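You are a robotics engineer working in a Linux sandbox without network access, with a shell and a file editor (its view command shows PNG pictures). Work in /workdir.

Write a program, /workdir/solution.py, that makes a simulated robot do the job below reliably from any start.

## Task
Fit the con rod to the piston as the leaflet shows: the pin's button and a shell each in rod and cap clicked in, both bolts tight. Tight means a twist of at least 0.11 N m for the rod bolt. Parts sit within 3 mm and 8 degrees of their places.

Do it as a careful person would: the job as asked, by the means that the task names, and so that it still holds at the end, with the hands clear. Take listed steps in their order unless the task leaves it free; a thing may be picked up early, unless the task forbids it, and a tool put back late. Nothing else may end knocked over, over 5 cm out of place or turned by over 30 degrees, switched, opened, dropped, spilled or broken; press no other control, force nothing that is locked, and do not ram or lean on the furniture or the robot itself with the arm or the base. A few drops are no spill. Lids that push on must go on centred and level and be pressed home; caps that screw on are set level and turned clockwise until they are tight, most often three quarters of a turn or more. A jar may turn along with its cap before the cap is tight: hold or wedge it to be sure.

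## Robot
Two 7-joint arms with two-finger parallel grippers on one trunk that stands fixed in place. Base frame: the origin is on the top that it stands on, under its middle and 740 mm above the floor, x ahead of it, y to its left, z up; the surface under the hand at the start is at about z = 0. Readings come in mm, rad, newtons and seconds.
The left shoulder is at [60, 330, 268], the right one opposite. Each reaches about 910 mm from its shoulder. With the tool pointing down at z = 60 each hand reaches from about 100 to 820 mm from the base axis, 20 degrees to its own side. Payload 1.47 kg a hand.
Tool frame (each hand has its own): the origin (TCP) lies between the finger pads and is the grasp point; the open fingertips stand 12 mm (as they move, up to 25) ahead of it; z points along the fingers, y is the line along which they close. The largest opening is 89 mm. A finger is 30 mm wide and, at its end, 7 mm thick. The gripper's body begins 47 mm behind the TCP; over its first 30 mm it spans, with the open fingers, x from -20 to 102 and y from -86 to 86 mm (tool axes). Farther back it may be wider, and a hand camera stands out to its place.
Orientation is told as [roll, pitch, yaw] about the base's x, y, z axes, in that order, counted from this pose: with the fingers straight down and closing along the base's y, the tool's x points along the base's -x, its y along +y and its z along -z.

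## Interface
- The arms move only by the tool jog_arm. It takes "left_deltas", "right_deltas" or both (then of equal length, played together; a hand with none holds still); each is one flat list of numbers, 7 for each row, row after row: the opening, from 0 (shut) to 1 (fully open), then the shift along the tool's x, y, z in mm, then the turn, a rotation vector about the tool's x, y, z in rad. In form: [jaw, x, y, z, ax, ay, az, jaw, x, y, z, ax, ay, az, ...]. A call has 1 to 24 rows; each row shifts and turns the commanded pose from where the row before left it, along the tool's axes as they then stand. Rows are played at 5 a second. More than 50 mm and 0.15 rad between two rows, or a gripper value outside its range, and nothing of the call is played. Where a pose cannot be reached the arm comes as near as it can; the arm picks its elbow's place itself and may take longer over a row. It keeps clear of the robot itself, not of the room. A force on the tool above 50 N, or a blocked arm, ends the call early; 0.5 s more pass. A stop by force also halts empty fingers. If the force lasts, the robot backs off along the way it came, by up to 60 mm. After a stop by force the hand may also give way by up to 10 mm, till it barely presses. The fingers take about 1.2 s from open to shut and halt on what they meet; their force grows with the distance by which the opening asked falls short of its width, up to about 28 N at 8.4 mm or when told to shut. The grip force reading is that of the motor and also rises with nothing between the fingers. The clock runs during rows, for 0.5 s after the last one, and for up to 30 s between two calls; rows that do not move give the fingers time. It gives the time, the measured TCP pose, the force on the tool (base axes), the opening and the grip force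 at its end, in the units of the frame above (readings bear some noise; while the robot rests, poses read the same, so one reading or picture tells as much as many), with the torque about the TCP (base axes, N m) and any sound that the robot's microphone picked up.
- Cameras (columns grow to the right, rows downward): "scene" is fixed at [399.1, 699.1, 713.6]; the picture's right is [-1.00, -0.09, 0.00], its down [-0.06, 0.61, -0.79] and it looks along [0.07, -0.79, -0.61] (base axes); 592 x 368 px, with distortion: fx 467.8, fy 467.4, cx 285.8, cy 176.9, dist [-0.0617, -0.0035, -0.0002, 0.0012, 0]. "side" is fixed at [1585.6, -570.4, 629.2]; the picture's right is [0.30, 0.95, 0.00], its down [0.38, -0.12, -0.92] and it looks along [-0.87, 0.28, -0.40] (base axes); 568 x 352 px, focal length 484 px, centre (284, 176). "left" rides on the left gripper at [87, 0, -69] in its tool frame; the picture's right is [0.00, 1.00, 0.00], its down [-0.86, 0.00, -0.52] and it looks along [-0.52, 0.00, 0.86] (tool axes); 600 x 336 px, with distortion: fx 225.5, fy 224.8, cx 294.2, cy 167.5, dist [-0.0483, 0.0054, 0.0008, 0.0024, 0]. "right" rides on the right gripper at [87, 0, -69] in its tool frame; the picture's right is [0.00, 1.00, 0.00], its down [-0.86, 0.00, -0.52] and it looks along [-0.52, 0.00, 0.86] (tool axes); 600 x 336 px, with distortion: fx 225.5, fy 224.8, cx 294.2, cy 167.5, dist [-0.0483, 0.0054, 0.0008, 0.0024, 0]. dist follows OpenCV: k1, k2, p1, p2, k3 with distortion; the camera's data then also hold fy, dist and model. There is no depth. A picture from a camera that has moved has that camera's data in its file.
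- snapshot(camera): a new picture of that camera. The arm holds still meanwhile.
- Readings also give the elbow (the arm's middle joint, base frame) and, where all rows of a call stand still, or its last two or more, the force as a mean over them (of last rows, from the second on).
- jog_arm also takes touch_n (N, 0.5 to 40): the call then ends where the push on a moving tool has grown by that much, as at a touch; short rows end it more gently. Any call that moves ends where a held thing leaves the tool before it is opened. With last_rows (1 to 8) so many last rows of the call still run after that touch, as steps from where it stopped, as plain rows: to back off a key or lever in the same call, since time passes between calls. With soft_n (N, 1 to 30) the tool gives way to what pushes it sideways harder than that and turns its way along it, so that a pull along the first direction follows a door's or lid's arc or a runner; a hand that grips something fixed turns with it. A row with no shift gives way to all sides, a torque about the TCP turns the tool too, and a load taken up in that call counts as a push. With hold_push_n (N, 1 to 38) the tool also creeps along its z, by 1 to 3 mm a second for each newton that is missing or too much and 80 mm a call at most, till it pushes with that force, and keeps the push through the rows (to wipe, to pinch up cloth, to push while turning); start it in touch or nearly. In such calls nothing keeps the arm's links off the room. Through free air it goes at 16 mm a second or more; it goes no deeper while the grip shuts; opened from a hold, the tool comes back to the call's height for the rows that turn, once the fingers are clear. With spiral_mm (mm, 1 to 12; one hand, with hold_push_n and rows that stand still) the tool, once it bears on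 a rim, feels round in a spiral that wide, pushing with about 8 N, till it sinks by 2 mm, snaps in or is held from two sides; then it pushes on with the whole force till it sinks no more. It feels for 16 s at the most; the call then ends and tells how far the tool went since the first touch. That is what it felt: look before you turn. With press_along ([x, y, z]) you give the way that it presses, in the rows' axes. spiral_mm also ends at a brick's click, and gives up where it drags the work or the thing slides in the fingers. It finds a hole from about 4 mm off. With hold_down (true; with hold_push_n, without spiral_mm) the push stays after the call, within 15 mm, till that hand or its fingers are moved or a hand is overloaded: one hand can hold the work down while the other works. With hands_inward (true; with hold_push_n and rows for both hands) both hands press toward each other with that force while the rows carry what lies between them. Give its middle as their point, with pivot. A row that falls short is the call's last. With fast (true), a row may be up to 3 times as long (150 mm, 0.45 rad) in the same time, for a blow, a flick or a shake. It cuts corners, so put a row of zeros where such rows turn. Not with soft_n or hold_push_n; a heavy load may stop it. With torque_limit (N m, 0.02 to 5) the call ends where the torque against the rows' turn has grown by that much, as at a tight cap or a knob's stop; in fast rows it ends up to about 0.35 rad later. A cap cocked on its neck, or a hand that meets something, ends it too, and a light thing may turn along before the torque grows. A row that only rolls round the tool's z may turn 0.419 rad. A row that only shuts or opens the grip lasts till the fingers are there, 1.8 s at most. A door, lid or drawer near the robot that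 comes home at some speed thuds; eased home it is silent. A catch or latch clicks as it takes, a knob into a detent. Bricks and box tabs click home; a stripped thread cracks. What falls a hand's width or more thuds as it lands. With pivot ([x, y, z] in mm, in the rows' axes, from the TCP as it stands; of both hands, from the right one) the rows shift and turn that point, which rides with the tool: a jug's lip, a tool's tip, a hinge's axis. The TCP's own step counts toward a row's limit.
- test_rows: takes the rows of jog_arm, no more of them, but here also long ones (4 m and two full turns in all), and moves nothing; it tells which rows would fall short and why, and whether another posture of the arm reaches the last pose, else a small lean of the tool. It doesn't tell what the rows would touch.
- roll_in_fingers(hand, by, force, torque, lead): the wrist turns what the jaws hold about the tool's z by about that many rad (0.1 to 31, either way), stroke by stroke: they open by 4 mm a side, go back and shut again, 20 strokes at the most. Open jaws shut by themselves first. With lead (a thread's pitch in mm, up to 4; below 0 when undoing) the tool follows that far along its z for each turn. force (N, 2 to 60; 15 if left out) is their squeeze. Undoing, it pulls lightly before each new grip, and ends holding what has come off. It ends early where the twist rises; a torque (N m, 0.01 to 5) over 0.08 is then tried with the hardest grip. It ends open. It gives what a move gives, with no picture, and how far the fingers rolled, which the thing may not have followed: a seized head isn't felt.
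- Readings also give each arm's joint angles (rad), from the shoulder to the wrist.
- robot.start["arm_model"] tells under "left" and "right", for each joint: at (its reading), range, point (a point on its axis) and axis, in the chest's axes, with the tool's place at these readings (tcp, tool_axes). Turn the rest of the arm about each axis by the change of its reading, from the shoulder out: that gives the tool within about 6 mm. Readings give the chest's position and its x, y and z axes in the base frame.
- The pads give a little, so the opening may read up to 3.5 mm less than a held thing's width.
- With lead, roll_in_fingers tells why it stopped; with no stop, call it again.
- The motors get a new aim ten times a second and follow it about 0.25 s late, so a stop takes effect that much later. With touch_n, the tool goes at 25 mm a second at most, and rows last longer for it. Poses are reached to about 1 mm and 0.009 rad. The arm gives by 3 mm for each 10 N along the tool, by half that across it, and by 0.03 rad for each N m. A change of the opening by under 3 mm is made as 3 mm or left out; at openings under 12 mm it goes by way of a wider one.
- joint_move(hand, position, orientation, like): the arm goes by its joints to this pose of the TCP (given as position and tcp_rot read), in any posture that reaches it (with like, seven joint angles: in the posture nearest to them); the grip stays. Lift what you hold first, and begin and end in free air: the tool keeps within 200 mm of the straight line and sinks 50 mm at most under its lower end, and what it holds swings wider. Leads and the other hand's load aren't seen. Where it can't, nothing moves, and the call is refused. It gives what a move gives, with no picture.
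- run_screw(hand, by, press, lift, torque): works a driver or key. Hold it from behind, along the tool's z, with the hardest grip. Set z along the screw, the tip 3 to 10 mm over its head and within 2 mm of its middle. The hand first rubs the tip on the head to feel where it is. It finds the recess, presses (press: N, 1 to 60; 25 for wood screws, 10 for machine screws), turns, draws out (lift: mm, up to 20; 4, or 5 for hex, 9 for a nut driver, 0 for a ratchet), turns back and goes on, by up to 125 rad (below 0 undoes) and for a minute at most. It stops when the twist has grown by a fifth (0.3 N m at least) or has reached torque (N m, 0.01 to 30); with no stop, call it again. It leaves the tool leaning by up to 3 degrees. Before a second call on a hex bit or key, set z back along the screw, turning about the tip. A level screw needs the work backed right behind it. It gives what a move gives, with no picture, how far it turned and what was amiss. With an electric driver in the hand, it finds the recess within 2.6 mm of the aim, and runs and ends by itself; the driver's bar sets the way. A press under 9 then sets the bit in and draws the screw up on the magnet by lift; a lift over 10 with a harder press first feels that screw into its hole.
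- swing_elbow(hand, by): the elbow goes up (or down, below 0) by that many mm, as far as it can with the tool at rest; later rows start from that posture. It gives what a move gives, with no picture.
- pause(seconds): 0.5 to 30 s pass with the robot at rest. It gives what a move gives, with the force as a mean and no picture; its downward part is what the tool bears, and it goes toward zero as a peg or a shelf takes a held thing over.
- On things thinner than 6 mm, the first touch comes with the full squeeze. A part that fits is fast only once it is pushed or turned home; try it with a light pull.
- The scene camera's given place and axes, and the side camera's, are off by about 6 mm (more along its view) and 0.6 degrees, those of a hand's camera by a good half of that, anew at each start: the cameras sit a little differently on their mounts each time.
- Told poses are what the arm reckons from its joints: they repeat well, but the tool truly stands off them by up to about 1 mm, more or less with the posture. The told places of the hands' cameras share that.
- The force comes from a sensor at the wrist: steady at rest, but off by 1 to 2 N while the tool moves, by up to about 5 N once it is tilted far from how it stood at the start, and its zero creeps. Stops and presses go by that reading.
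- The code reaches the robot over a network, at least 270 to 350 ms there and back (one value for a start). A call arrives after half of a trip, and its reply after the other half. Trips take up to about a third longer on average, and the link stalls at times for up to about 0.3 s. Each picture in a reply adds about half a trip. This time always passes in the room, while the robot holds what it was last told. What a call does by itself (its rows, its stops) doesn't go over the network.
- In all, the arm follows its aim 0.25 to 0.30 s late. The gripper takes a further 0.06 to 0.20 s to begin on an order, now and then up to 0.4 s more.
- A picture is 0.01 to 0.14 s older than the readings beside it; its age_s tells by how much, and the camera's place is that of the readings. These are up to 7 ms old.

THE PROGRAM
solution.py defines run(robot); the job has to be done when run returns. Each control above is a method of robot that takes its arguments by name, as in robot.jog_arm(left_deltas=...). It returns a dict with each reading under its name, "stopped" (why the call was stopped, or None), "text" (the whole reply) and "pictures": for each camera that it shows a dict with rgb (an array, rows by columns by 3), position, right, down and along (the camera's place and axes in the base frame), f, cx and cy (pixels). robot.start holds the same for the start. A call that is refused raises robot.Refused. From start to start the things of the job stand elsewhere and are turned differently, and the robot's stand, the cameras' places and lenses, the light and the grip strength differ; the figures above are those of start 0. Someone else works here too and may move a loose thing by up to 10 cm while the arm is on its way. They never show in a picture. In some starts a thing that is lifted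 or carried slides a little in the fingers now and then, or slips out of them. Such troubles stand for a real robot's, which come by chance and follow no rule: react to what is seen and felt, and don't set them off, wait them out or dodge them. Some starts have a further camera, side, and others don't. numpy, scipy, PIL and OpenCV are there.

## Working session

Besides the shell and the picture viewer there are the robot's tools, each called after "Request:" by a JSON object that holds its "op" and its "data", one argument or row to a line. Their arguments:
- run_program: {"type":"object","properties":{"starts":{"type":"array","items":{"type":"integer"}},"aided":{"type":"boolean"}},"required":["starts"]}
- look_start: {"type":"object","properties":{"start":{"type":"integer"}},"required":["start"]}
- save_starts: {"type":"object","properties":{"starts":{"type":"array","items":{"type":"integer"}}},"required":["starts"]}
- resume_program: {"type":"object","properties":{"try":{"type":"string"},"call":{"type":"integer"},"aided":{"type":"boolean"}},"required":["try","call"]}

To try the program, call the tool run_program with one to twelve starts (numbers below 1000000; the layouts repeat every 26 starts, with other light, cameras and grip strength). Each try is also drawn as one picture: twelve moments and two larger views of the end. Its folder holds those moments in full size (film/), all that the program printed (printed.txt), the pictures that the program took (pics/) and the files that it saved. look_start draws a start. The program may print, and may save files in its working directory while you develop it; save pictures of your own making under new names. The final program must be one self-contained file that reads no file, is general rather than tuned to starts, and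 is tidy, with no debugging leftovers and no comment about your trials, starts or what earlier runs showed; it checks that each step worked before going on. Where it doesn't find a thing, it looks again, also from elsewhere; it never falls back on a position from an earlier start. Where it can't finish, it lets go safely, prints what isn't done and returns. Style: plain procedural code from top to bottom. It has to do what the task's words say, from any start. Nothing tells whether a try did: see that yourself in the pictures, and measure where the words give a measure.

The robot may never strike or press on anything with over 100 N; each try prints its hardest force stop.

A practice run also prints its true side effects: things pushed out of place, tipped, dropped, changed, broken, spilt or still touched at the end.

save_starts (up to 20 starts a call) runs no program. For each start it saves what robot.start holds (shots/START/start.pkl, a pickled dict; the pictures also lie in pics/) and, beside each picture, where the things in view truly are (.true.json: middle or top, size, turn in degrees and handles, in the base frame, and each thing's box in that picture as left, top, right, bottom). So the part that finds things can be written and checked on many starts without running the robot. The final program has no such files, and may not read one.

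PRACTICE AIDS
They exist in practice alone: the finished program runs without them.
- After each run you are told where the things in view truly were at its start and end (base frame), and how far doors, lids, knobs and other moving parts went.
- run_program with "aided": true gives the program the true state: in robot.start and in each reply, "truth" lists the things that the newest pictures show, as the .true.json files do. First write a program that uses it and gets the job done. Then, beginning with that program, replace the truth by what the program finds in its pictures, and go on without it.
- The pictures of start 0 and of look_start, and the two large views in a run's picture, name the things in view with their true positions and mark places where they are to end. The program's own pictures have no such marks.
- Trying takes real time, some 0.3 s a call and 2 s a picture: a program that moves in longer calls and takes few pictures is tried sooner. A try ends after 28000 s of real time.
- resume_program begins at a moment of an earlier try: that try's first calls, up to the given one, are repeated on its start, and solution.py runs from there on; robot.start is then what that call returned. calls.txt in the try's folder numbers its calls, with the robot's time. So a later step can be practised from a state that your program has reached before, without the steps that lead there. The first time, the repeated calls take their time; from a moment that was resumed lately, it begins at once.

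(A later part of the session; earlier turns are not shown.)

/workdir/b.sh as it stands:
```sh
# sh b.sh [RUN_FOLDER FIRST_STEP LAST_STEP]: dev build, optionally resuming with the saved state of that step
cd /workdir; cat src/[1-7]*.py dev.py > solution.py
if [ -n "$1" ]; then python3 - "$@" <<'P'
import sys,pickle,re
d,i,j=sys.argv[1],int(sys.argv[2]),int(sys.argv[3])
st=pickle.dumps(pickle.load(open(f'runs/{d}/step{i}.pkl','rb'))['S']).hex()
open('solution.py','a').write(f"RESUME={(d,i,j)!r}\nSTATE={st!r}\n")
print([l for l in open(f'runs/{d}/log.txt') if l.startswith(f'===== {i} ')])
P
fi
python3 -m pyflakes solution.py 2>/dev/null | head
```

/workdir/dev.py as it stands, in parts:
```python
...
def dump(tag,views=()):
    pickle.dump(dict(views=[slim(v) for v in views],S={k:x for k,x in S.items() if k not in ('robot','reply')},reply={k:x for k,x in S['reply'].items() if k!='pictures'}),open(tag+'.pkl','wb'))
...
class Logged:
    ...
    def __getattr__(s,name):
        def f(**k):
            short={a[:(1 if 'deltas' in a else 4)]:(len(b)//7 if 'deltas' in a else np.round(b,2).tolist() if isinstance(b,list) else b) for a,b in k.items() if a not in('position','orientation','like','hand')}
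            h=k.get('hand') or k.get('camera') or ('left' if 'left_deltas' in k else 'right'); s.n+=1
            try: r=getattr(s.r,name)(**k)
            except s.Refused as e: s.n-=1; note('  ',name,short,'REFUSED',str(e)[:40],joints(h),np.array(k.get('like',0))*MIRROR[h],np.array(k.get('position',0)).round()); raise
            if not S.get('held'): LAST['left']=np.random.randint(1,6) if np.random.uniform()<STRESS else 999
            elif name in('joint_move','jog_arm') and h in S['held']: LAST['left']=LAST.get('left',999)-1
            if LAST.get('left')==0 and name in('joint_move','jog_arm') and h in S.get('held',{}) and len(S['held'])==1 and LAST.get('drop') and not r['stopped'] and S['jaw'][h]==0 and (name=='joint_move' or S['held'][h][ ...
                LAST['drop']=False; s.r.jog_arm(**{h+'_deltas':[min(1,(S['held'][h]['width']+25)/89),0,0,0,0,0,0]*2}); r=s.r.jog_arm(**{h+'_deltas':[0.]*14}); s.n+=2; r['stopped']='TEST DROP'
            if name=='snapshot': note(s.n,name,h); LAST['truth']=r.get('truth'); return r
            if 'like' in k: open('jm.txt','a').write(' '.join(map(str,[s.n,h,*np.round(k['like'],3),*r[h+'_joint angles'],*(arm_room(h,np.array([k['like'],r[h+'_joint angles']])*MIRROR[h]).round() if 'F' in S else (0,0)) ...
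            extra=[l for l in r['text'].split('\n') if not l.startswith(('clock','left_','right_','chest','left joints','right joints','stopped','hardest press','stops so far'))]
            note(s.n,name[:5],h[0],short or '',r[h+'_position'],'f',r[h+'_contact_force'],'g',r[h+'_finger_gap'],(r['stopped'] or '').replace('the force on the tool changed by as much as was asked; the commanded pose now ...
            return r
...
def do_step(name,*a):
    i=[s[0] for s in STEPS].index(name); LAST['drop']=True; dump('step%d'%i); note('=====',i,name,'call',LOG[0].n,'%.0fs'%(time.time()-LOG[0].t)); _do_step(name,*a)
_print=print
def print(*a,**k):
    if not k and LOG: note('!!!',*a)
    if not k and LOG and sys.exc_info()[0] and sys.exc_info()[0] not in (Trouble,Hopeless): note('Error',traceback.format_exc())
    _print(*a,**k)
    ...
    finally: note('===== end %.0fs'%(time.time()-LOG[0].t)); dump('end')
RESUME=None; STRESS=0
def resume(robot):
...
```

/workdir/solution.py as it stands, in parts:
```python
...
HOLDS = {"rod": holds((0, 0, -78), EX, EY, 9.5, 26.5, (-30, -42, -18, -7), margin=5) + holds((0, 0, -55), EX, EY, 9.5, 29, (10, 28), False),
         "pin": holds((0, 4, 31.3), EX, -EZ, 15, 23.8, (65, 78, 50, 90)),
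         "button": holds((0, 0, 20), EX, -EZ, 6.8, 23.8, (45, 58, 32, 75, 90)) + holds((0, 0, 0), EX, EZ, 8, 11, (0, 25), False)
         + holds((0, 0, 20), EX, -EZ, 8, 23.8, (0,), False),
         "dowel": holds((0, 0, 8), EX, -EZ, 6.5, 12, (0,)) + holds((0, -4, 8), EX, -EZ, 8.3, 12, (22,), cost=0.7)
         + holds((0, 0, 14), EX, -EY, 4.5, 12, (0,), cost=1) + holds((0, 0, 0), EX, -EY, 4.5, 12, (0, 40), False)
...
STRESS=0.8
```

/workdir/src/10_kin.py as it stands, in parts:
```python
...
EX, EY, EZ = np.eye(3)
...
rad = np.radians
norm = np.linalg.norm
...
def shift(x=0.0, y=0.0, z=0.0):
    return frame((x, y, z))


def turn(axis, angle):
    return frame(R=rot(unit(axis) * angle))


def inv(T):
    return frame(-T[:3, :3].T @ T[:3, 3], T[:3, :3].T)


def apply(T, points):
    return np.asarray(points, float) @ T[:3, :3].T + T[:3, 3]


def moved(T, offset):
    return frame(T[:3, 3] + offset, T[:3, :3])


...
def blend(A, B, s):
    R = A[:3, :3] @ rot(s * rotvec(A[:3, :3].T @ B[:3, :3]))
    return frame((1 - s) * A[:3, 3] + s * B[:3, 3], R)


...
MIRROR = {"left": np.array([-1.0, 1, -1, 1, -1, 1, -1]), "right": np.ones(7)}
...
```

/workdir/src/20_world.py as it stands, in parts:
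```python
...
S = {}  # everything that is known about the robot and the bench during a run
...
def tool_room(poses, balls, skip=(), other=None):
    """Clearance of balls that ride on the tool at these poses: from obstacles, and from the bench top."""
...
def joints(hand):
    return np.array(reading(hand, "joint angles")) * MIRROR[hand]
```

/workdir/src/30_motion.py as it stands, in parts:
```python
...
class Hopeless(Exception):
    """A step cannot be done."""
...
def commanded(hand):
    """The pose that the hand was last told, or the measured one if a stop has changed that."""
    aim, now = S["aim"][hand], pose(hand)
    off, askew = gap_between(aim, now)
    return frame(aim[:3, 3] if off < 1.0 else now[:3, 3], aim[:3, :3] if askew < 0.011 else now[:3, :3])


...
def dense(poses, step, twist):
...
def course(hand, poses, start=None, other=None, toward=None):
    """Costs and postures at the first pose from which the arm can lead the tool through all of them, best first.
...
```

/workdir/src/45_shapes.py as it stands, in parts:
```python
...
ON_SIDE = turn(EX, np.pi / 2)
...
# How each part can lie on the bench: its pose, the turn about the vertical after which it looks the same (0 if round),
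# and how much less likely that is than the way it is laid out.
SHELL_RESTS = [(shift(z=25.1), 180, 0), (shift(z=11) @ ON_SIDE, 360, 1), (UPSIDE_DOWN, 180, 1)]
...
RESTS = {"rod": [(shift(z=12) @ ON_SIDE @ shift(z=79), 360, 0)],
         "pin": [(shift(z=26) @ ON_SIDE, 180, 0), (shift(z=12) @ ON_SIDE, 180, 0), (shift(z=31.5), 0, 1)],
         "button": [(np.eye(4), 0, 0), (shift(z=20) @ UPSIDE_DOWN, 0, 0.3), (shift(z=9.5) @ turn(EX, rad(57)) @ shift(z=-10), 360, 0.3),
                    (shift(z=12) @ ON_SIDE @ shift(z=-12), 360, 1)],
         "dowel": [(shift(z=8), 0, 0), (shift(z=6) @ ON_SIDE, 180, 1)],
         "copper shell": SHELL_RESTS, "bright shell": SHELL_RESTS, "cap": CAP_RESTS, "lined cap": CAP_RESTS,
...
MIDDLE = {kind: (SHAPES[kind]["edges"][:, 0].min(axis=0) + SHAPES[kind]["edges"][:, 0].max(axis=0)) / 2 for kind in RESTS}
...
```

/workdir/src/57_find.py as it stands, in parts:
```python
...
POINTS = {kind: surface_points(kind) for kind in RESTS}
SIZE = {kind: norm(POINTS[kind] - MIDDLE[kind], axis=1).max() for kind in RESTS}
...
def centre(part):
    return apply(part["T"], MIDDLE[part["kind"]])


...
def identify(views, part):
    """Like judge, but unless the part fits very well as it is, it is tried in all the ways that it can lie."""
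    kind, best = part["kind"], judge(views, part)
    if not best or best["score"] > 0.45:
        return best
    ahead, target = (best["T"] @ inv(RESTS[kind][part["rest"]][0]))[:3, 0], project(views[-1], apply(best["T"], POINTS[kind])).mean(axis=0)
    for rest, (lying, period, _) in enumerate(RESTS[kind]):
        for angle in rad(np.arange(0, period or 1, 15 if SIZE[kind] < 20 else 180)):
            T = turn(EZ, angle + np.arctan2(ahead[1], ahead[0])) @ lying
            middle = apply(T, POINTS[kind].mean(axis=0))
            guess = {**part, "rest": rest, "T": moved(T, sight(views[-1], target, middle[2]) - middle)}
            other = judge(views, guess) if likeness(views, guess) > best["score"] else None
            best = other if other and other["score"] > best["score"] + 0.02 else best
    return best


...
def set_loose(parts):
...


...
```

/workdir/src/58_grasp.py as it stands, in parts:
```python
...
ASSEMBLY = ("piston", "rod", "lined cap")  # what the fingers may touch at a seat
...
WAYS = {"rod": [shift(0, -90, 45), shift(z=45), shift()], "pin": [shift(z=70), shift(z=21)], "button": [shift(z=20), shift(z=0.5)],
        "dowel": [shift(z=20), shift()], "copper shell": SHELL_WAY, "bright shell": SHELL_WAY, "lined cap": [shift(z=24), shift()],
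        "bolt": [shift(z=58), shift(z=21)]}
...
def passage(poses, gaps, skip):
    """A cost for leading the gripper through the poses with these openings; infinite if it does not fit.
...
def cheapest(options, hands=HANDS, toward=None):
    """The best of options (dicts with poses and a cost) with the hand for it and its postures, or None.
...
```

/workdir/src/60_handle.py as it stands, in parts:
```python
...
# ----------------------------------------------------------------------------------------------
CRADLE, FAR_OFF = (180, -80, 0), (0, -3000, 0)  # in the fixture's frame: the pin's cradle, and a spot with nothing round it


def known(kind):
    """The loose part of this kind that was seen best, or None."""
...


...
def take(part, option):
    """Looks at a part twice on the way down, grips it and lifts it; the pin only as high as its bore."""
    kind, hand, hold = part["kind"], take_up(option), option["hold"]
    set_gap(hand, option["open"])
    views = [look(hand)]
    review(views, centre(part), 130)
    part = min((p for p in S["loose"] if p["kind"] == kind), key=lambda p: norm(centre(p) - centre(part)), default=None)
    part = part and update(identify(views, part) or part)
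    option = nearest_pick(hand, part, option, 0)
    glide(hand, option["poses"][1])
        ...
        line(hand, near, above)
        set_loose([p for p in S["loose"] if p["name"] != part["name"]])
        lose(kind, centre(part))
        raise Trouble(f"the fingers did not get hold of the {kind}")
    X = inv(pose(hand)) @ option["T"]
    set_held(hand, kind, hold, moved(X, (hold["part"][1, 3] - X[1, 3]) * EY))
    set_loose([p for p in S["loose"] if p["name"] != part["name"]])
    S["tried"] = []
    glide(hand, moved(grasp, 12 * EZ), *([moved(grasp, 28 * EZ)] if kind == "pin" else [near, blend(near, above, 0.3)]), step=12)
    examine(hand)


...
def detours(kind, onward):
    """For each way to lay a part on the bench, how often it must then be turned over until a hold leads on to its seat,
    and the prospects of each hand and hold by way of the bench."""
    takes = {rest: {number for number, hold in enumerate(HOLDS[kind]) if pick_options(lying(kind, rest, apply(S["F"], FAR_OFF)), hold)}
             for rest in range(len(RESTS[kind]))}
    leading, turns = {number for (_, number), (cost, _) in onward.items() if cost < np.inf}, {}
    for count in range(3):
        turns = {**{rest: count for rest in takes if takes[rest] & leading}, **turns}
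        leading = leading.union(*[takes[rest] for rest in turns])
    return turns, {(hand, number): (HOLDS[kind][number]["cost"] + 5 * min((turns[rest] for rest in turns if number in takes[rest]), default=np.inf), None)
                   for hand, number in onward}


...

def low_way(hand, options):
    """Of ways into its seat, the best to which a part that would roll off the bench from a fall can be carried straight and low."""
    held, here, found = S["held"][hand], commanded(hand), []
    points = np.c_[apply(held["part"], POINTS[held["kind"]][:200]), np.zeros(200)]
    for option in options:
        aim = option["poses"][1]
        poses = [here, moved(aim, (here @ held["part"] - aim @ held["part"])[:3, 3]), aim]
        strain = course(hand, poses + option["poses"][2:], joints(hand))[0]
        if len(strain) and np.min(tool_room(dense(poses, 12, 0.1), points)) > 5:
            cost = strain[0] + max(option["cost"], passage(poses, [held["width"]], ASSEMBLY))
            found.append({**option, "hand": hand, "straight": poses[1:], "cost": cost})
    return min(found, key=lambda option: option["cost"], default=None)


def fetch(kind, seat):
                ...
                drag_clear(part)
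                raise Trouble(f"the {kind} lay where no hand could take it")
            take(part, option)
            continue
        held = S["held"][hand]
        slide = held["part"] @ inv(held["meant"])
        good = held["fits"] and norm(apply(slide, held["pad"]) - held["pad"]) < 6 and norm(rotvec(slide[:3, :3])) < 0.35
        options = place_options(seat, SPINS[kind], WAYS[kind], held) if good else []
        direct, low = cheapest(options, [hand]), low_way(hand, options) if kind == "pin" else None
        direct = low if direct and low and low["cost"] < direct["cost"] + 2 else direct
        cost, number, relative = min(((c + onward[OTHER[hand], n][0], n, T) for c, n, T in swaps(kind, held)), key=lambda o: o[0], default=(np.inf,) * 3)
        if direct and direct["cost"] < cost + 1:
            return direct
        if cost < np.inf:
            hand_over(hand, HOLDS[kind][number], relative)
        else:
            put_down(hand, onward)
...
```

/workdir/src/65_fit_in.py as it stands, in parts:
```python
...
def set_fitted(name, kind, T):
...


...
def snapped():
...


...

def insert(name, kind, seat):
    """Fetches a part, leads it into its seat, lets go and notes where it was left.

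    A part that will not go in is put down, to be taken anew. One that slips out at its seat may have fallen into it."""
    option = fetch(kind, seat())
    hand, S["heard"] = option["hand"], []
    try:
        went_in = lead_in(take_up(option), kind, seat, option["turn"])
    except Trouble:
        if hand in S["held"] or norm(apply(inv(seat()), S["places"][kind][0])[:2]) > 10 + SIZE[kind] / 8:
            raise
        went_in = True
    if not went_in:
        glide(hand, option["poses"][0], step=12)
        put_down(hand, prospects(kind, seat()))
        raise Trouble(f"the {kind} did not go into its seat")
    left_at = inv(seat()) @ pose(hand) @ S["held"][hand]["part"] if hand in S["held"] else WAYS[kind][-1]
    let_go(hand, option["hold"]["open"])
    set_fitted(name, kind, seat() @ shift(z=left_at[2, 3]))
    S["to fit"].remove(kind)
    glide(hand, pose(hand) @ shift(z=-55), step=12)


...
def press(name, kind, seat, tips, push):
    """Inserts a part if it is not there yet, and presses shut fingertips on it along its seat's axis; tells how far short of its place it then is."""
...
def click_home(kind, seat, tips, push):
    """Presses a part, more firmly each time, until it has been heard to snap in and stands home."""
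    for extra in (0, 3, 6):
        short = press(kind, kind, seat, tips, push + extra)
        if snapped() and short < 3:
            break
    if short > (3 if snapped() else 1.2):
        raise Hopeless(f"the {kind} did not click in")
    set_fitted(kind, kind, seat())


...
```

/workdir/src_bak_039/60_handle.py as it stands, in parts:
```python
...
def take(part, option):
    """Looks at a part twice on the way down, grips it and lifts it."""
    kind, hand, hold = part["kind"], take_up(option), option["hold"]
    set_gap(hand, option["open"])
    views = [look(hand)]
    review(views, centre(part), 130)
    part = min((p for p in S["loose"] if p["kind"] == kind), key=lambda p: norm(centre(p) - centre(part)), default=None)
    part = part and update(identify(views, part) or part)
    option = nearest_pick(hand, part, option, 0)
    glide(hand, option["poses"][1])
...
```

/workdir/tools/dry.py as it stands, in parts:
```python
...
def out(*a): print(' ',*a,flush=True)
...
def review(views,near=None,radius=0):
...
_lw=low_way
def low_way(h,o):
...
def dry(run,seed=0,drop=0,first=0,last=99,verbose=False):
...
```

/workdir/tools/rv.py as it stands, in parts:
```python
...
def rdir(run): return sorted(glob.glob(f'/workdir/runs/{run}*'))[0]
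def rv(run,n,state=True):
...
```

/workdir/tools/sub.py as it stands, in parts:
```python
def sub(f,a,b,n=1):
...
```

```bash
cd /workdir && cp -r src src_bak_041 && cat > /tmp/e1.py <<'E'
exec(open('tools/sub.py').read())
sub('65_fit_in.py','''def insert(name, kind, seat):
    """Fetches a part, leads it into its seat, lets go and notes where it was left.

    A part that will not go in is put down, to be taken anew. One that slips out at its seat may have fallen into it."""''','''def may_be_in(kind, seat):
    """Whether a part that has left the fingers was right above its seat then, or well inside one that lies level."""
    place = apply(inv(seat), S["places"][kind][0]) - MIDDLE[kind]
    halfway = (WAYS[kind][-2][2, 3] + WAYS[kind][-1][2, 3]) / 2
    return norm(place[:2]) < 10 + SIZE[kind] / 8 and (seat[2, 2] > 0.9 or place[2] < halfway)


def insert(name, kind, seat):
    """Fetches a part, leads it into its seat, lets go and notes where it was left.

    A part that will not go in is put down, to be taken anew. If one slips out at its seat, the next press tells whether it fell in."""''')
sub('65_fit_in.py','''        if hand in S["held"] or norm(apply(inv(seat()), S["places"][kind][0])[:2]) > 10 + SIZE[kind] / 8:''','''        if hand in S["held"] or not may_be_in(kind, seat()):''')
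sub('65_fit_in.py','''        short = press(kind, kind, seat, tips, push + extra)
        if snapped() and short < 3:
            break
    if short > (3 if snapped() else 1.2):
        raise Hopeless(f"the {kind} did not click in")
    set_fitted(kind, kind, seat())''','''        if press(kind, kind, seat, tips, push + extra) < 3 and snapped():
            return set_fitted(kind, kind, seat())
    raise Hopeless(f"the {kind} did not click in")''')
sub('45_shapes.py','''# and how much less likely that is than the way it is laid out.''','''# and how much less likely that is than the way it is laid out; above 1, it leans on something.''')
sub('45_shapes.py','''(shift(z=12) @ ON_SIDE, 180, 0), (shift(z=31.5), 0, 1)],''','''(shift(z=12) @ ON_SIDE, 180, 0), (shift(z=31.5), 0, 1),
                 *[(shift(z=31.3 * np.cos(tilt) + 11.9 * np.sin(tilt)) @ turn(EX, tilt), 360, 1.2) for tilt in rad([80, 70, 55])]],''')
sub('57_find.py','''    for rest, (lying, period, _) in enumerate(RESTS[kind]):
        for angle in rad(np.arange(0, period or 1, 15 if SIZE[kind] < 20 else 180)):''','''    for rest, (lying, period, rarity) in enumerate(RESTS[kind]):
        for angle in rad(np.arange(0, period or 1, 15 if SIZE[kind] < 20 else 180)) if rarity <= 1 or kind in S["dropped"] else ():''')
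sub('60_handle.py','''             for rest in range(len(RESTS[kind]))}''','''             for rest, (_, _, rarity) in enumerate(RESTS[kind]) if rarity <= 1}''')
sub('60_handle.py','''the pin's cradle, and a spot with nothing round it
''','''the pin's cradle, and a spot with nothing round it
ROLLING = ("pin", "button")  # these are carried low, since they would roll off the bench after a fall
''')
sub('60_handle.py','''grips it and lifts it; the pin only as high as its bore."""''','''grips it and lifts it."""''')
sub('60_handle.py','''if kind == "pin" else [near, blend(near, above, 0.3)]), step=12)''','''if kind in ROLLING else [near, blend(near, above, 0.3)]), step=12)''')
sub('60_handle.py','''def low_way(hand, options):
    """Of ways into its seat, the best to which a part that would roll off the bench from a fall can be carried straight and low."""
    held, here, found = S["held"][hand], commanded(hand), []
    points = np.c_[apply(held["part"], POINTS[held["kind"]][:200]), np.zeros(200)]
    for option in options:
        aim = option["poses"][1]
        poses = [here, moved(aim, (here @ held["part"] - aim @ held["part"])[:3, 3]), aim]
        strain = course(hand, poses + option["poses"][2:], joints(hand))[0]
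        if len(strain) and np.min(tool_room(dense(poses, 12, 0.1), points)) > 5:
            cost = strain[0] + max(option["cost"], passage(poses, [held["width"]], ASSEMBLY))
            found.append({**option, "hand": hand, "straight": poses[1:], "cost": cost})
    return min(found, key=lambda option: option["cost"], default=None)
''','''def low_way(hand, options, axis):
    """Of ways into a level seat with this axis, the best when begun level with it; a straight move there is preferred."""
    held, here, straight, swung = S["held"][hand], commanded(hand), [], []
    points = np.c_[apply(held["part"], POINTS[held["kind"]][:200]), np.zeros(200)]
    for option in options:
        inward = [moved(option["poses"][1], 30 * axis + 6 * EZ), *option["poses"][1:]]
        swung.append({**option, "poses": inward, "cost": max(option["cost"], passage(inward[:2], [held["width"]], ASSEMBLY)) + 1})
        poses = [here, moved(inward[0], (here @ held["part"] - inward[0] @ held["part"])[:3, 3]), *inward[:2]]
        strain = course(hand, poses + inward[2:], joints(hand))[0]
        if len(strain) and np.min(tool_room(dense(poses, 12, 0.1), points)) > 5:
            cost = strain[0] + max(option["cost"], passage(poses, [held["width"]], ASSEMBLY))
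            straight.append({**option, "hand": hand, "straight": poses[1:], "cost": cost})
    return min(filter(None, straight + [cheapest(swung, [hand])]), key=lambda option: option["cost"], default=None)
''')
sub('60_handle.py','''low_way(hand, options) if kind == "pin" else None''','''low_way(hand, options, seat[:3, 2]) if kind in ROLLING else None''')
E
python3 /tmp/e1.py; cat tools/sub.py; cat tools/dry.py | head -80; cat tools/dryall.sh
```

```text
def sub(f,a,b,n=1):
    f='/workdir/'+(f if '/' in f or f=='dev.py' else 'src/'+f); s=open(f).read(); assert s.count(a)==n,(f,a[:80],s.count(a)); open(f,'w').write(s.replace(a,b))
# dry.py RUN [seed] [drop chance]: the whole job with a kinematic stand-in for the robot and perfect perception
exec(open('/workdir/tools/rv.py').read())
import traceback
class Fake:
    class Refused(Exception): pass
    def __init__(s,reply):
        s.q={h:np.array(reply[h+'_joint angles'])*MIRROR[h] for h in HANDS}; s.gap={h:reply[h+'_finger_gap'] for h in HANDS}; s.n=0; s.width=None; s.low=[]; s.drop=0
    def reply(s,stopped=None,extra=''):
        r=dict(stopped=stopped,text=extra); s.n+=1
        for h in HANDS:
            T=tool_pose(h,s.q[h]); r.update({h+'_position':T[:3,3].tolist(),h+'_tcp_rot':euler(T),h+'_joint angles':(s.q[h]*MIRROR[h]).tolist(),h+'_finger_gap':s.gap[h],h+'_contact_force':[0,0,0]})
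        return r
    def pause(s,**k): return s.reply()
    def joint_move(s,hand,position,orientation,like):
        s.q[hand]=np.array(like)*MIRROR[hand]
        if hand in S['held'] and len(S['held'])==1 and RNG.uniform()<s.drop and S.get('may drop'):
            S['may drop']=False; s.gap[hand]=0; kind=S['held'][hand]['kind']; WORLD.append(scatter(kind,np.array(position),60)); out('DROP',kind,WORLD[-1]['rest'],apply(inv(S['F']),centre(WORLD[-1])).round())
        return s.reply()
    def roll_in_fingers(s,**k): return s.reply('the twist rose to the torque')
    def jog_arm(s,left_deltas=None,right_deltas=None,**k):
        h='left' if left_deltas else 'right'; rows=np.reshape(left_deltas or right_deltas,(-1,7)); T=tool_pose(h,s.q[h])
        for r in rows:
            if r[0]==0:
                if s.gap[h]>0 and h not in S['held']: s.gap[h]=s.width or 0
            else: s.gap[h]=r[0]*89
            N=T@frame(r[1:4],rot(r[4:]))
            if FLOOR and k.get('touch_n') and (N[:3,3]-FLOOR[0])@FLOOR[1]<0:
                N=moved(N,-((N[:3,3]-FLOOR[0])@FLOOR[1])*FLOOR[1]); s.q[h]=follow(h,s.q[h][None],N)[0][0]; return s.reply('touch','heard: snap')
            T=N; q,ok=follow(h,s.q[h][None],T)
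            if not ok[0] or joint_room(q[0])<0 or allowed_room(T[None],gripper_balls(s.gap[h]))[0]<-4: out('JOG SHORT',h,ok,joint_room(q[0]).round(2),T[:3,3].round()); return s.reply()
            s.q[h]=q[0]
        return s.reply(None,'heard: snap')
FLOOR=[]; WORLD=[]
def out(*a): print(' ',*a,flush=True)
def scatter(kind,spot,spread):
    for k in range(1000):
        rests=[i for i,(T,_,_) in enumerate(RESTS[kind]) if apply(T,POINTS[kind])[:,2].min()<3]
        p=lying(kind,RNG.choice(rests),spot+RNG.normal(size=3)*spread,RNG.uniform(0,7)); pts=apply(p['T'],POINTS[kind][:200])
        if distances(pts,obstacles()).min()>2 and apply(inv(S['F']),pts)[:,1].min()>-250: return p
def look(hand): return dict(tool=pose(hand),hand=hand)
def examine(hand): return look(hand)
def review(views,near=None,radius=0):
    if WORLD: set_loose(S['loose']+WORLD[:]); WORLD.clear()
read_bench=lambda v:v
looks=lambda *a:(1,100,0,0)
_lw=low_way
def low_way(h,o):
    r=_lw(h,o); d=cheapest(o,[h]); out('low',r and round(r['cost'],1),d and round(d['cost'],1)); return r
identify=judge=lambda views,part:part
refresh=lambda v:np.eye(4)
fit=lambda views,m,T,*a,**k:(T,1.0)
def wrap(name,before,after=None):
    f=globals()[name]
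    def g(*a,**k):
        before(*a,**k)
        try: return f(*a,**k)
        finally:
            if after: after()
    globals()[name]=g
def setw(w): S['robot'].width=w
def num(hold): return [i for k in HOLDS for i,h in enumerate(HOLDS[k]) if np.allclose(h['part'],hold.get('meant',hold['part'])) and h['fits']==hold['fits'] and h['cost']==hold['cost']][:1]
wrap('take',lambda p,o:(setw(o['hold']['width']),V and out('take',p['kind'],o['hand'],num(o['hold']),round(o['cost'],1))),lambda:setw(None))
wrap('hand_over',lambda g,hold,r:(setw(hold['width']),out('handover',S['held'][g]['kind'],num(hold))),lambda:setw(None))
wrap('turn_round',lambda:(setw(24),out('turn')),lambda:setw(None)); wrap('lay_aside',lambda p:out('lay aside',p['kind']))
wrap('put_down',lambda h,*a:out('put down',S['held'][h]['kind']))
def _drag(p): out('drag',p['kind'],p['rest'],apply(inv(S['F']),centre(p)).round()); DRAG[:]=[p]
DRAG=[]
wrap('drag_clear',_drag,lambda:WORLD.append(scatter(DRAG[0]['kind'],centre(DRAG[0]),70)))
_settle=settle
def settle(hand,T,point=(0,0,0)):
    fr=sys._getframe(1); L=fr.f_locals
    if fr.f_code.co_name=='press': FLOOR[:]=[L['end'][:3,3],L['there'][:3,2]]; V and out('press',L['kind'],hand,round(L['option']['cost'],1),T[:3,2].round(1))
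    if fr.f_code.co_name=='lead_in': FLOOR[:]=[L['tool_at'](L['way'][-1])[:3,3],L['there'][:3,2]]; V and out('place',L['kind'],hand,T[:3,2].round(1))
wrap('press',lambda *a:0,lambda:FLOOR.clear()); wrap('lead_in',lambda *a:0,lambda:FLOOR.clear())
TIMES=[]
_jp=joint_path
def joint_path(*a):
    t=time.time(); r=_jp(*a); TIMES.append((time.time()-t,r is not None)); return r
def dry(run,seed=0,drop=0,first=0,last=99,verbose=False):
    global RNG,V; RNG=np.random.default_rng(seed); V=verbose; t=time.time(); TIMES.clear(); WORLD.clear()
# dryall.sh: dry runs of all saved layouts on two cores (env SEED, DROP)
export OMP_NUM_THREADS=1; cd /workdir
python3 tools/dry.py ${A:-037_start11,037_start15,037_start19,037_start21,037_start23,033_start18,037_start13,032_start22,032_start24} > /tmp/a.txt 2>&1 &
python3 tools/dry.py ${B:-031_start10,031_start12,031_start5,031_start7,031_start8,032_start14,032_start16,032_start17,032_start20} > /tmp/b.txt 2>&1; wait
cat /tmp/a.txt /tmp/b.txt | sed 's/; trying again//; s/ lay where no hand could take it/ untakeable/' | awk '/^==/{printf "\n%s:",$2;next}{gsub(/^ +/,"");printf " %s;",$0}' | cut -c1-${W:-330}
```

```bash
cd /workdir && python3 - <<'E'
exec(open('tools/sub.py').read())
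sub('tools/dry.py','''def low_way(h,o):
    r=_lw(h,o); d=cheapest(o,[h]); out('low',r and round(r['cost'],1),d and round(d['cost'],1)); return r''','''def low_way(h,o,ax):
    r=_lw(h,o,ax); d=cheapest(o,[h]); out('low',r and ('S' if 'straight' in r else 'J')+str(round(r['cost'],1)),d and round(d['cost'],1)); return r''')
sub('tools/dry.py','''        s.q[hand]=np.array(like)*MIRROR[hand]
''','''        s.q[hand]=np.array(like)*MIRROR[hand]
        if S['held'].get(hand,{}).get('kind') in ROLLING and os.environ.get('HEIGHTS'): out('z%d'%position[2])
''')
sub('tools/dry.py','''        rests=[i for i,(T,_,_) in enumerate(RESTS[kind]) if apply(T,POINTS[kind])[:,2].min()<3]''','''        rests=[i for i,(T,_,r) in enumerate(RESTS[kind]) if apply(T,POINTS[kind])[:,2].min()<3 and r<=1]''')
E
tail -22 tools/dry.py; cat tools/rv.py; sh b.sh; ls runs | tr '\n' ' '
```

```text
    if fr.f_code.co_name=='press': FLOOR[:]=[L['end'][:3,3],L['there'][:3,2]]; V and out('press',L['kind'],hand,round(L['option']['cost'],1),T[:3,2].round(1))
    if fr.f_code.co_name=='lead_in': FLOOR[:]=[L['tool_at'](L['way'][-1])[:3,3],L['there'][:3,2]]; V and out('place',L['kind'],hand,T[:3,2].round(1))
wrap('press',lambda *a:0,lambda:FLOOR.clear()); wrap('lead_in',lambda *a:0,lambda:FLOOR.clear())
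TIMES=[]
_jp=joint_path
def joint_path(*a):
    t=time.time(); r=_jp(*a); TIMES.append((time.time()-t,r is not None)); return r
def dry(run,seed=0,drop=0,first=0,last=99,verbose=False):
    global RNG,V; RNG=np.random.default_rng(seed); V=verbose; t=time.time(); TIMES.clear(); WORLD.clear()
    d=pickle.load(open(f'{rdir(run)}/step0.pkl','rb')); S.clear(); S.update(d['S']); S['robot']=Fake(d['reply']); S['reply']=S['robot'].reply(); S['robot'].drop=drop
    S.update(failures=0,bumps=0,tried=[],places={}); S['aim']={h:pose(h) for h in HANDS}; S['obstacles'].update(ROBOT); set_fixture(S['F']); 'leaflet' in S['fitted'] and set_leaflet(fitted('leaflet')); choose_parking()
    for k in set(S['to fit']):
        for _ in range(S['to fit'].count(k)-sum(p['kind']==k for p in S['loose'])): set_loose(S['loose']+[scatter(k,np.array([350,0,0]),120)])
    set_loose(S['loose']); print('==',run,seed,S['F'][:2,3].round(),flush=True)
    try:
        for step in STEPS[:last]:
            S['may drop']=True; do_step(*step)
        clear_hands(); print('  OK',end='')
    except (Trouble,Hopeless) as e: print('  FAILED',step[0],e,end=''); pickle.dump({k:v for k,v in S.items() if k!='robot'},open(f'/tmp/fail_{run}.pkl','wb'))
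    print(' %.0fs calls %d paths %d failed %d in %.0fs'%(time.time()-t,S['robot'].n,len(TIMES),sum(not ok for _,ok in TIMES),sum(a for a,_ in TIMES)),flush=True)
if __name__=='__main__' and len(sys.argv)>1:
    for run in sys.argv[1].split(','): dry(run,int(os.environ.get('SEED',0)),float(os.environ.get('DROP',0)),last=int(os.environ.get('LAST',99)),verbose=bool(os.environ.get('V')))
import pickle,json,sys,os,glob,time
exec(open('/workdir/tools/lib.py').read().replace('[1-5]*','[1-7]*'))
def rdir(run): return sorted(glob.glob(f'/workdir/runs/{run}*'))[0]
def rv(run,n,state=True):
    d=pickle.load(open(f'{rdir(run)}/views/{n:03d}.pkl','rb')); m=d['view']; rgb=cv2.imdecode(m['rgb'],1)
    if state: S.clear(); S.update(d['S']); S['reply']=d['reply']
    v=read_picture(dict(rgb=rgb,f=m['focal'][0],fy=m['focal'][1],cx=m['centre'][0],cy=m['centre'][1],dist=m['dist']),m['camera'])
    return {**m,**v,'truth':d['truth']}
def old(run,name,gap):
    r=rdir(run); d=pickle.load(open(r+'/end.pkl','rb')); S.update(d['S']); S['reply']=d['reply']
    p=json.load(open(f'{r}/pics/{name}.json')); p['rgb']=cv2.imread(f'{r}/pics/{name}.png')[:,:,::-1]; h=name.split('_')[1]
    tool=told_camera(p)@inv(S['told mount'][h]); v=read_picture(p,tool@S['mount'][h])
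    v.update(hand=h,tool=tool,gap=gap,gripper=placed(tool,finger_prisms(gap)+knuckle_prisms(gap)),arms=np.zeros((0,4))); return v
003_start0 004_start0 005_start0 006_start0 007_start0 008_start0 009_start0 010_start0 011_start0 012_start0 013_start0 014_start0 015_start0 016_start0 017_start1 017_start11 017_start13 017_start15 017_start18 017_start19 017_start21 017_start22 017_start23 017_start25 018_start15 018_start21 019_start0 019_start11 019_start15 019_start19 019_start21 019_start23 020_start0 021_start0 022_start0 023_start0 024_start0 024_start2 025_start0 025_start1 025_start3 025_start5 025_start6 025_start9 026_start15 026_start21 026_start9 027_start21 027_start9 028_start0 028_start1 028_start3 028_start4 028_start5 028_start6 029_start5 030_start5 031_start10 031_start12 031_start14 031_start5 031_start7 031_start8 032_start14 032_start16 032_start17 032_start20 032_start22 032_start24 033_start11 033_start15 033_start18 033_start19 033_start21 033_start23 034_start5 035_start5 036_start11 037_start11 037_start13 037_start15 037_start19 037_start21 037_start23 038_start13 038_start2 038_start21 038_start7 039_start105 039_start118 039_start119 039_start120 039_start121 039_start122 039_start124 039_start126 039_start128 039_start129 040_start0 040_start10 040_start12 040_start3 040_start4 040_start6 040_start8 040_start9 041_start14 041_start17 041_start2 041_start3 041_start8 041_start9 
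```

```bash
cd /workdir && time HEIGHTS=1 LAST=5 W=260 sh tools/dryall.sh
```

```text
037_start11: turn; low None 2.4; z157; z122; z88; z97; z126; z124; z157; z158; z119; z239; z157; z132; z123; low None 1.0; z116; z227; z173; z130; z165; z172; z115; turn; OK 10s calls 148 paths 12 failed 0 in 5s;
037_start15: turn; low J1.7 0.7; z109; z130; z130; z116; z65; low J1.5 0.5; z115; z127; z87; z67; turn; OK 14s calls 143 paths 14 failed 0 in 6s;
037_start19: turn; low J1.3 0.3; z110; z115; z116; z87; z71; low J1.4 0.5; z130; z106; z66; turn; OK 8s calls 134 paths 14 failed 0 in 2s;
037_start21: turn; low J1.3 0.2; z110; z95; z112; z71; low J1.4 0.4; z88; z86; z66; turn; OK 7s calls 122 paths 13 failed 0 in 1s;
037_start23: turn; low J1.3 0.3; z99; z105; z151; z71; low J1.6 0.5; z95; z83; z81; z87; z66; turn; OK 9s calls 134 paths 13 failed 0 in 1s;
033_start18: low S0.2 0.1; low J1.7 0.6; z142; z165; z124; z99; z92; z70; OK 15s calls 104 paths 9 failed 0 in 9s;
037_start13: low S0.1 0.1; low J1.8 0.8; z109; z170; z145; z89; z96; z158; z105; z70; OK 9s calls 91 paths 9 failed 0 in 3s;
032_start22: low J1.5 0.5; z99; z186; z97; z81; z88; z71; drag button 0 [383. 118.  10.]; the pin's button: the button untakeable; drag button 3 [392. 181.  12.]; the pin's button: the button untakeable; low J2.6 1.3; z64; z85; z114; z169; z242; z307; z375; z5
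032_start24: low S0.0 0.1; low J1.8 0.7; z127; z137; z158; z150; z135; z126; z83; z66; OK 9s calls 97 paths 9 failed 0 in 3s;
031_start10: low S0.1 0.1; low J1.4 0.4; z100; z130; z70; OK 8s calls 81 paths 9 failed 0 in 1s;
031_start12: low S0.2 0.1; low S0.5 0.4; OK 7s calls 88 paths 8 failed 0 in 2s;
031_start5: low S0.1 0.1; low S0.1 0.3; OK 7s calls 86 paths 8 failed 0 in 1s;
031_start7: low S0.2 0.1; low J2.5 1.3; z134; z137; z116; z171; z133; z112; z113; z108; z91; z135; z90; z122; z146; z66; OK 30s calls 103 paths 13 failed 4 in 23s;
031_start8: low S0.1 0.1; low S0.3 0.3; OK 8s calls 81 paths 8 failed 0 in 2s;
032_start14: low S0.2 0.1; low J2.1 0.9; z128; z173; z138; z109; z126; z66; OK 7s calls 87 paths 9 failed 0 in 1s;
032_start16: low S0.1 0.1; low S0.2 0.3; OK 6s calls 82 paths 8 failed 0 in 1s;
032_start17: low S0.2 0.2; low S1.1 0.4; OK 26s calls 95 paths 12 failed 4 in 21s;
032_start20: low S0.2 0.1; low J2.3 1.0; z122; z148; z150; z66; OK 8s calls 93 paths 9 failed 0 in 3s;
real	2m21.521s
user	4m5.844s
sys	0m0.507s
```

```bash
cd /workdir && cat > tools/t73.py <<'E'
exec(open('/workdir/tools/rv.py').read())
for run,lo,hi in (('041_start8',160,275),('041_start17',146,200),('041_start3',100,560)):
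    for n in sorted(int(os.path.basename(x)[:-4]) for x in glob.glob(rdir(run)+'/views/*.pkl')):
        if not lo<=n<=hi: continue
        v=rv(run,n); ts=[t for t in v['truth'] or [] if t['name']=='gudgeon pin']
        if not ts or S['held'] or abs(ts[0]['tilt']-90)<4: continue
        S['dropped'].add('pin'); S['tried']=[]; S['fitted'].pop('pin',None)
        if 'pin' not in S['to fit']: S['to fit'].append('pin')
        c=np.array(ts[0]['centre']); set_loose([p for p in S['loose'] if p['kind']!='pin']); t=time.time()
        review([v],c,130); p=known('pin'); q=p and identify([v],p)
        f=lambda p:p and (p['rest'],round(p['score'],2),(centre(p)-c).round().tolist(),round(np.degrees(np.arccos(abs(p['T'][2,2])))))
        print(run[4:],n,apply(inv(S['F']),c).round().tolist(),90-abs(ts[0]['tilt']-90),'d%d'%norm(v['camera'][:3,3]-c),'|',f(p),f(q),'%.0fs'%(time.time()-t))
E
python3 tools/t73.py | sed 's/\.0//g' | awk 'NR<=45'
```

```text
start8 169 [181, -106, 22] 69 d194 | (4, np.float64(0.31), [-1, -0, -0], 70) (4, np.float64(0.32), [-1, -0, -0], 70) 2s
start8 180 [181, -106, 22] 69 d233 | None None 1s
start8 194 [181, -106, 22] 69 d358 | (0, np.float64(0.28), [-2, -1, 4], 90) (0, np.float64(0.31), [-1, -0, 4], 90) 1s
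start8 202 [181, -106, 22] 69 d208 | (4, np.float64(0.26), [-2, -0, -1], 70) (4, np.float64(0.26), [-2, -0, -1], 70) 2s
start8 204 [181, -106, 22] 69 d165 | None None 0s
start8 250 [0, -68, 28] 52 d161 | (3, np.float64(0.11), [-6, -4, -11], 80) (5, np.float64(0.17), [-1, 1, 0], 55) 2s
start8 260 [1, -68, 28] 51 d169 | (2, np.float64(0.12), [12, 6, 5], 2) (2, np.float64(0.14), [6, -0, 3], 2) 1s
start8 270 [2, -65, 29] 48 d169 | None None 1s
start17 151 [183, -116, 20] 73 d291 | (4, np.float64(0.23), [-1, -1, 2], 70) (4, np.float64(0.23), [-1, -1, 2], 70) 2s
start17 155 [183, -116, 20] 73 d211 | (4, np.float64(0.21), [0, 1, 2], 77) (4, np.float64(0.21), [0, 1, 2], 77) 1s
start17 157 [183, -116, 20] 73 d160 | (4, np.float64(0.22), [-0, -0, 0], 75) (4, np.float64(0.22), [-0, -0, 0], 75) 1s
start17 162 [183, -116, 20] 73 d284 | (4, np.float64(0.26), [-0, -0, 2], 70) (4, np.float64(0.27), [-0, -0, 2], 70) 2s
start17 166 [183, -116, 20] 73 d211 | (0, np.float64(0.23), [-0, 1, 2], 81) (0, np.float64(0.23), [-0, 1, 2], 81) 1s
start17 168 [183, -116, 20] 73 d175 | (3, np.float64(0.14), [-6, -9, -3], 80) (3, np.float64(0.14), [-6, -8, -3], 80) 1s
start17 179 [182, -113, 21] 72 d283 | (4, np.float64(0.27), [-1, -1, 1], 70) (4, np.float64(0.27), [-1, -1, 1], 70) 2s
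start17 185 [182, -113, 21] 72 d210 | (4, np.float64(0.25), [0, -0, 0], 74) (4, np.float64(0.25), [0, -0, 0], 74) 1s
start17 187 [182, -113, 21] 72 d165 | (4, np.float64(0.28), [-0, 0, -0], 73) (4, np.float64(0.28), [-0, -0, -0], 73) 1s
```

```bash
cd /workdir && python3 - <<'E'
exec(open('tools/sub.py').read())
sub('dev.py','''            try: r=getattr(s.r,name)(**k)
''','''            due=LAST.get('left')==1 and LAST.get('drop') and h in S.get('held',{}) and len(S['held'])==1 and S['held'][h]['kind'] in KINDS and S['jaw'][h]==0
            if due and name=='jog_arm' and k.get('touch_n',8)==8 and len(k[h+'_deltas'])>28: k[h+'_deltas']=k[h+'_deltas'][:7*np.random.randint(2,len(k[h+'_deltas'])//7+1)]
            try: r=getattr(s.r,name)(**k)
''')
sub('dev.py','''and not r['stopped'] and S['jaw'][h]==0 and (name=='joint_move' or S['held'][h]['kind']=='pin' or not k.get('touch_n')):
                LAST['drop']=False;''','''and not r['stopped'] and due and (name=='joint_move' or k.get('touch_n',8)==8):
                LAST['drop']-=1;''')
sub('dev.py','''LAST['drop']=True; dump('step%d'%i);''','''LAST['drop']=DROPS; dump('step%d'%i)
    if i>=STOP: raise Hopeless('test ends')
   ''')
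sub('dev.py','''np.random.randint(1,6) if''','''np.random.randint(1,SPAN) if''')
sub('dev.py','''RESUME=None; STRESS=0''','''RESUME=None; STRESS=0; DROPS=1; STOP=99; SPAN=6; KINDS=list(HOLDS)''')
E
sh b.sh; echo "STRESS=1; DROPS=2; STOP=4; SPAN=5; KINDS=['pin','button']" >> solution.py; sed -n '/^def do_step(name,\*a)/,+4p' dev.py
```

```text
def do_step(name,*a):
    i=[s[0] for s in STEPS].index(name); LAST['drop']=DROPS; dump('step%d'%i)
    if i>=STOP: raise Hopeless('test ends')
    note('=====',i,name,'call',LOG[0].n,'%.0fs'%(time.time()-LOG[0].t)); _do_step(name,*a)
_print=print
```

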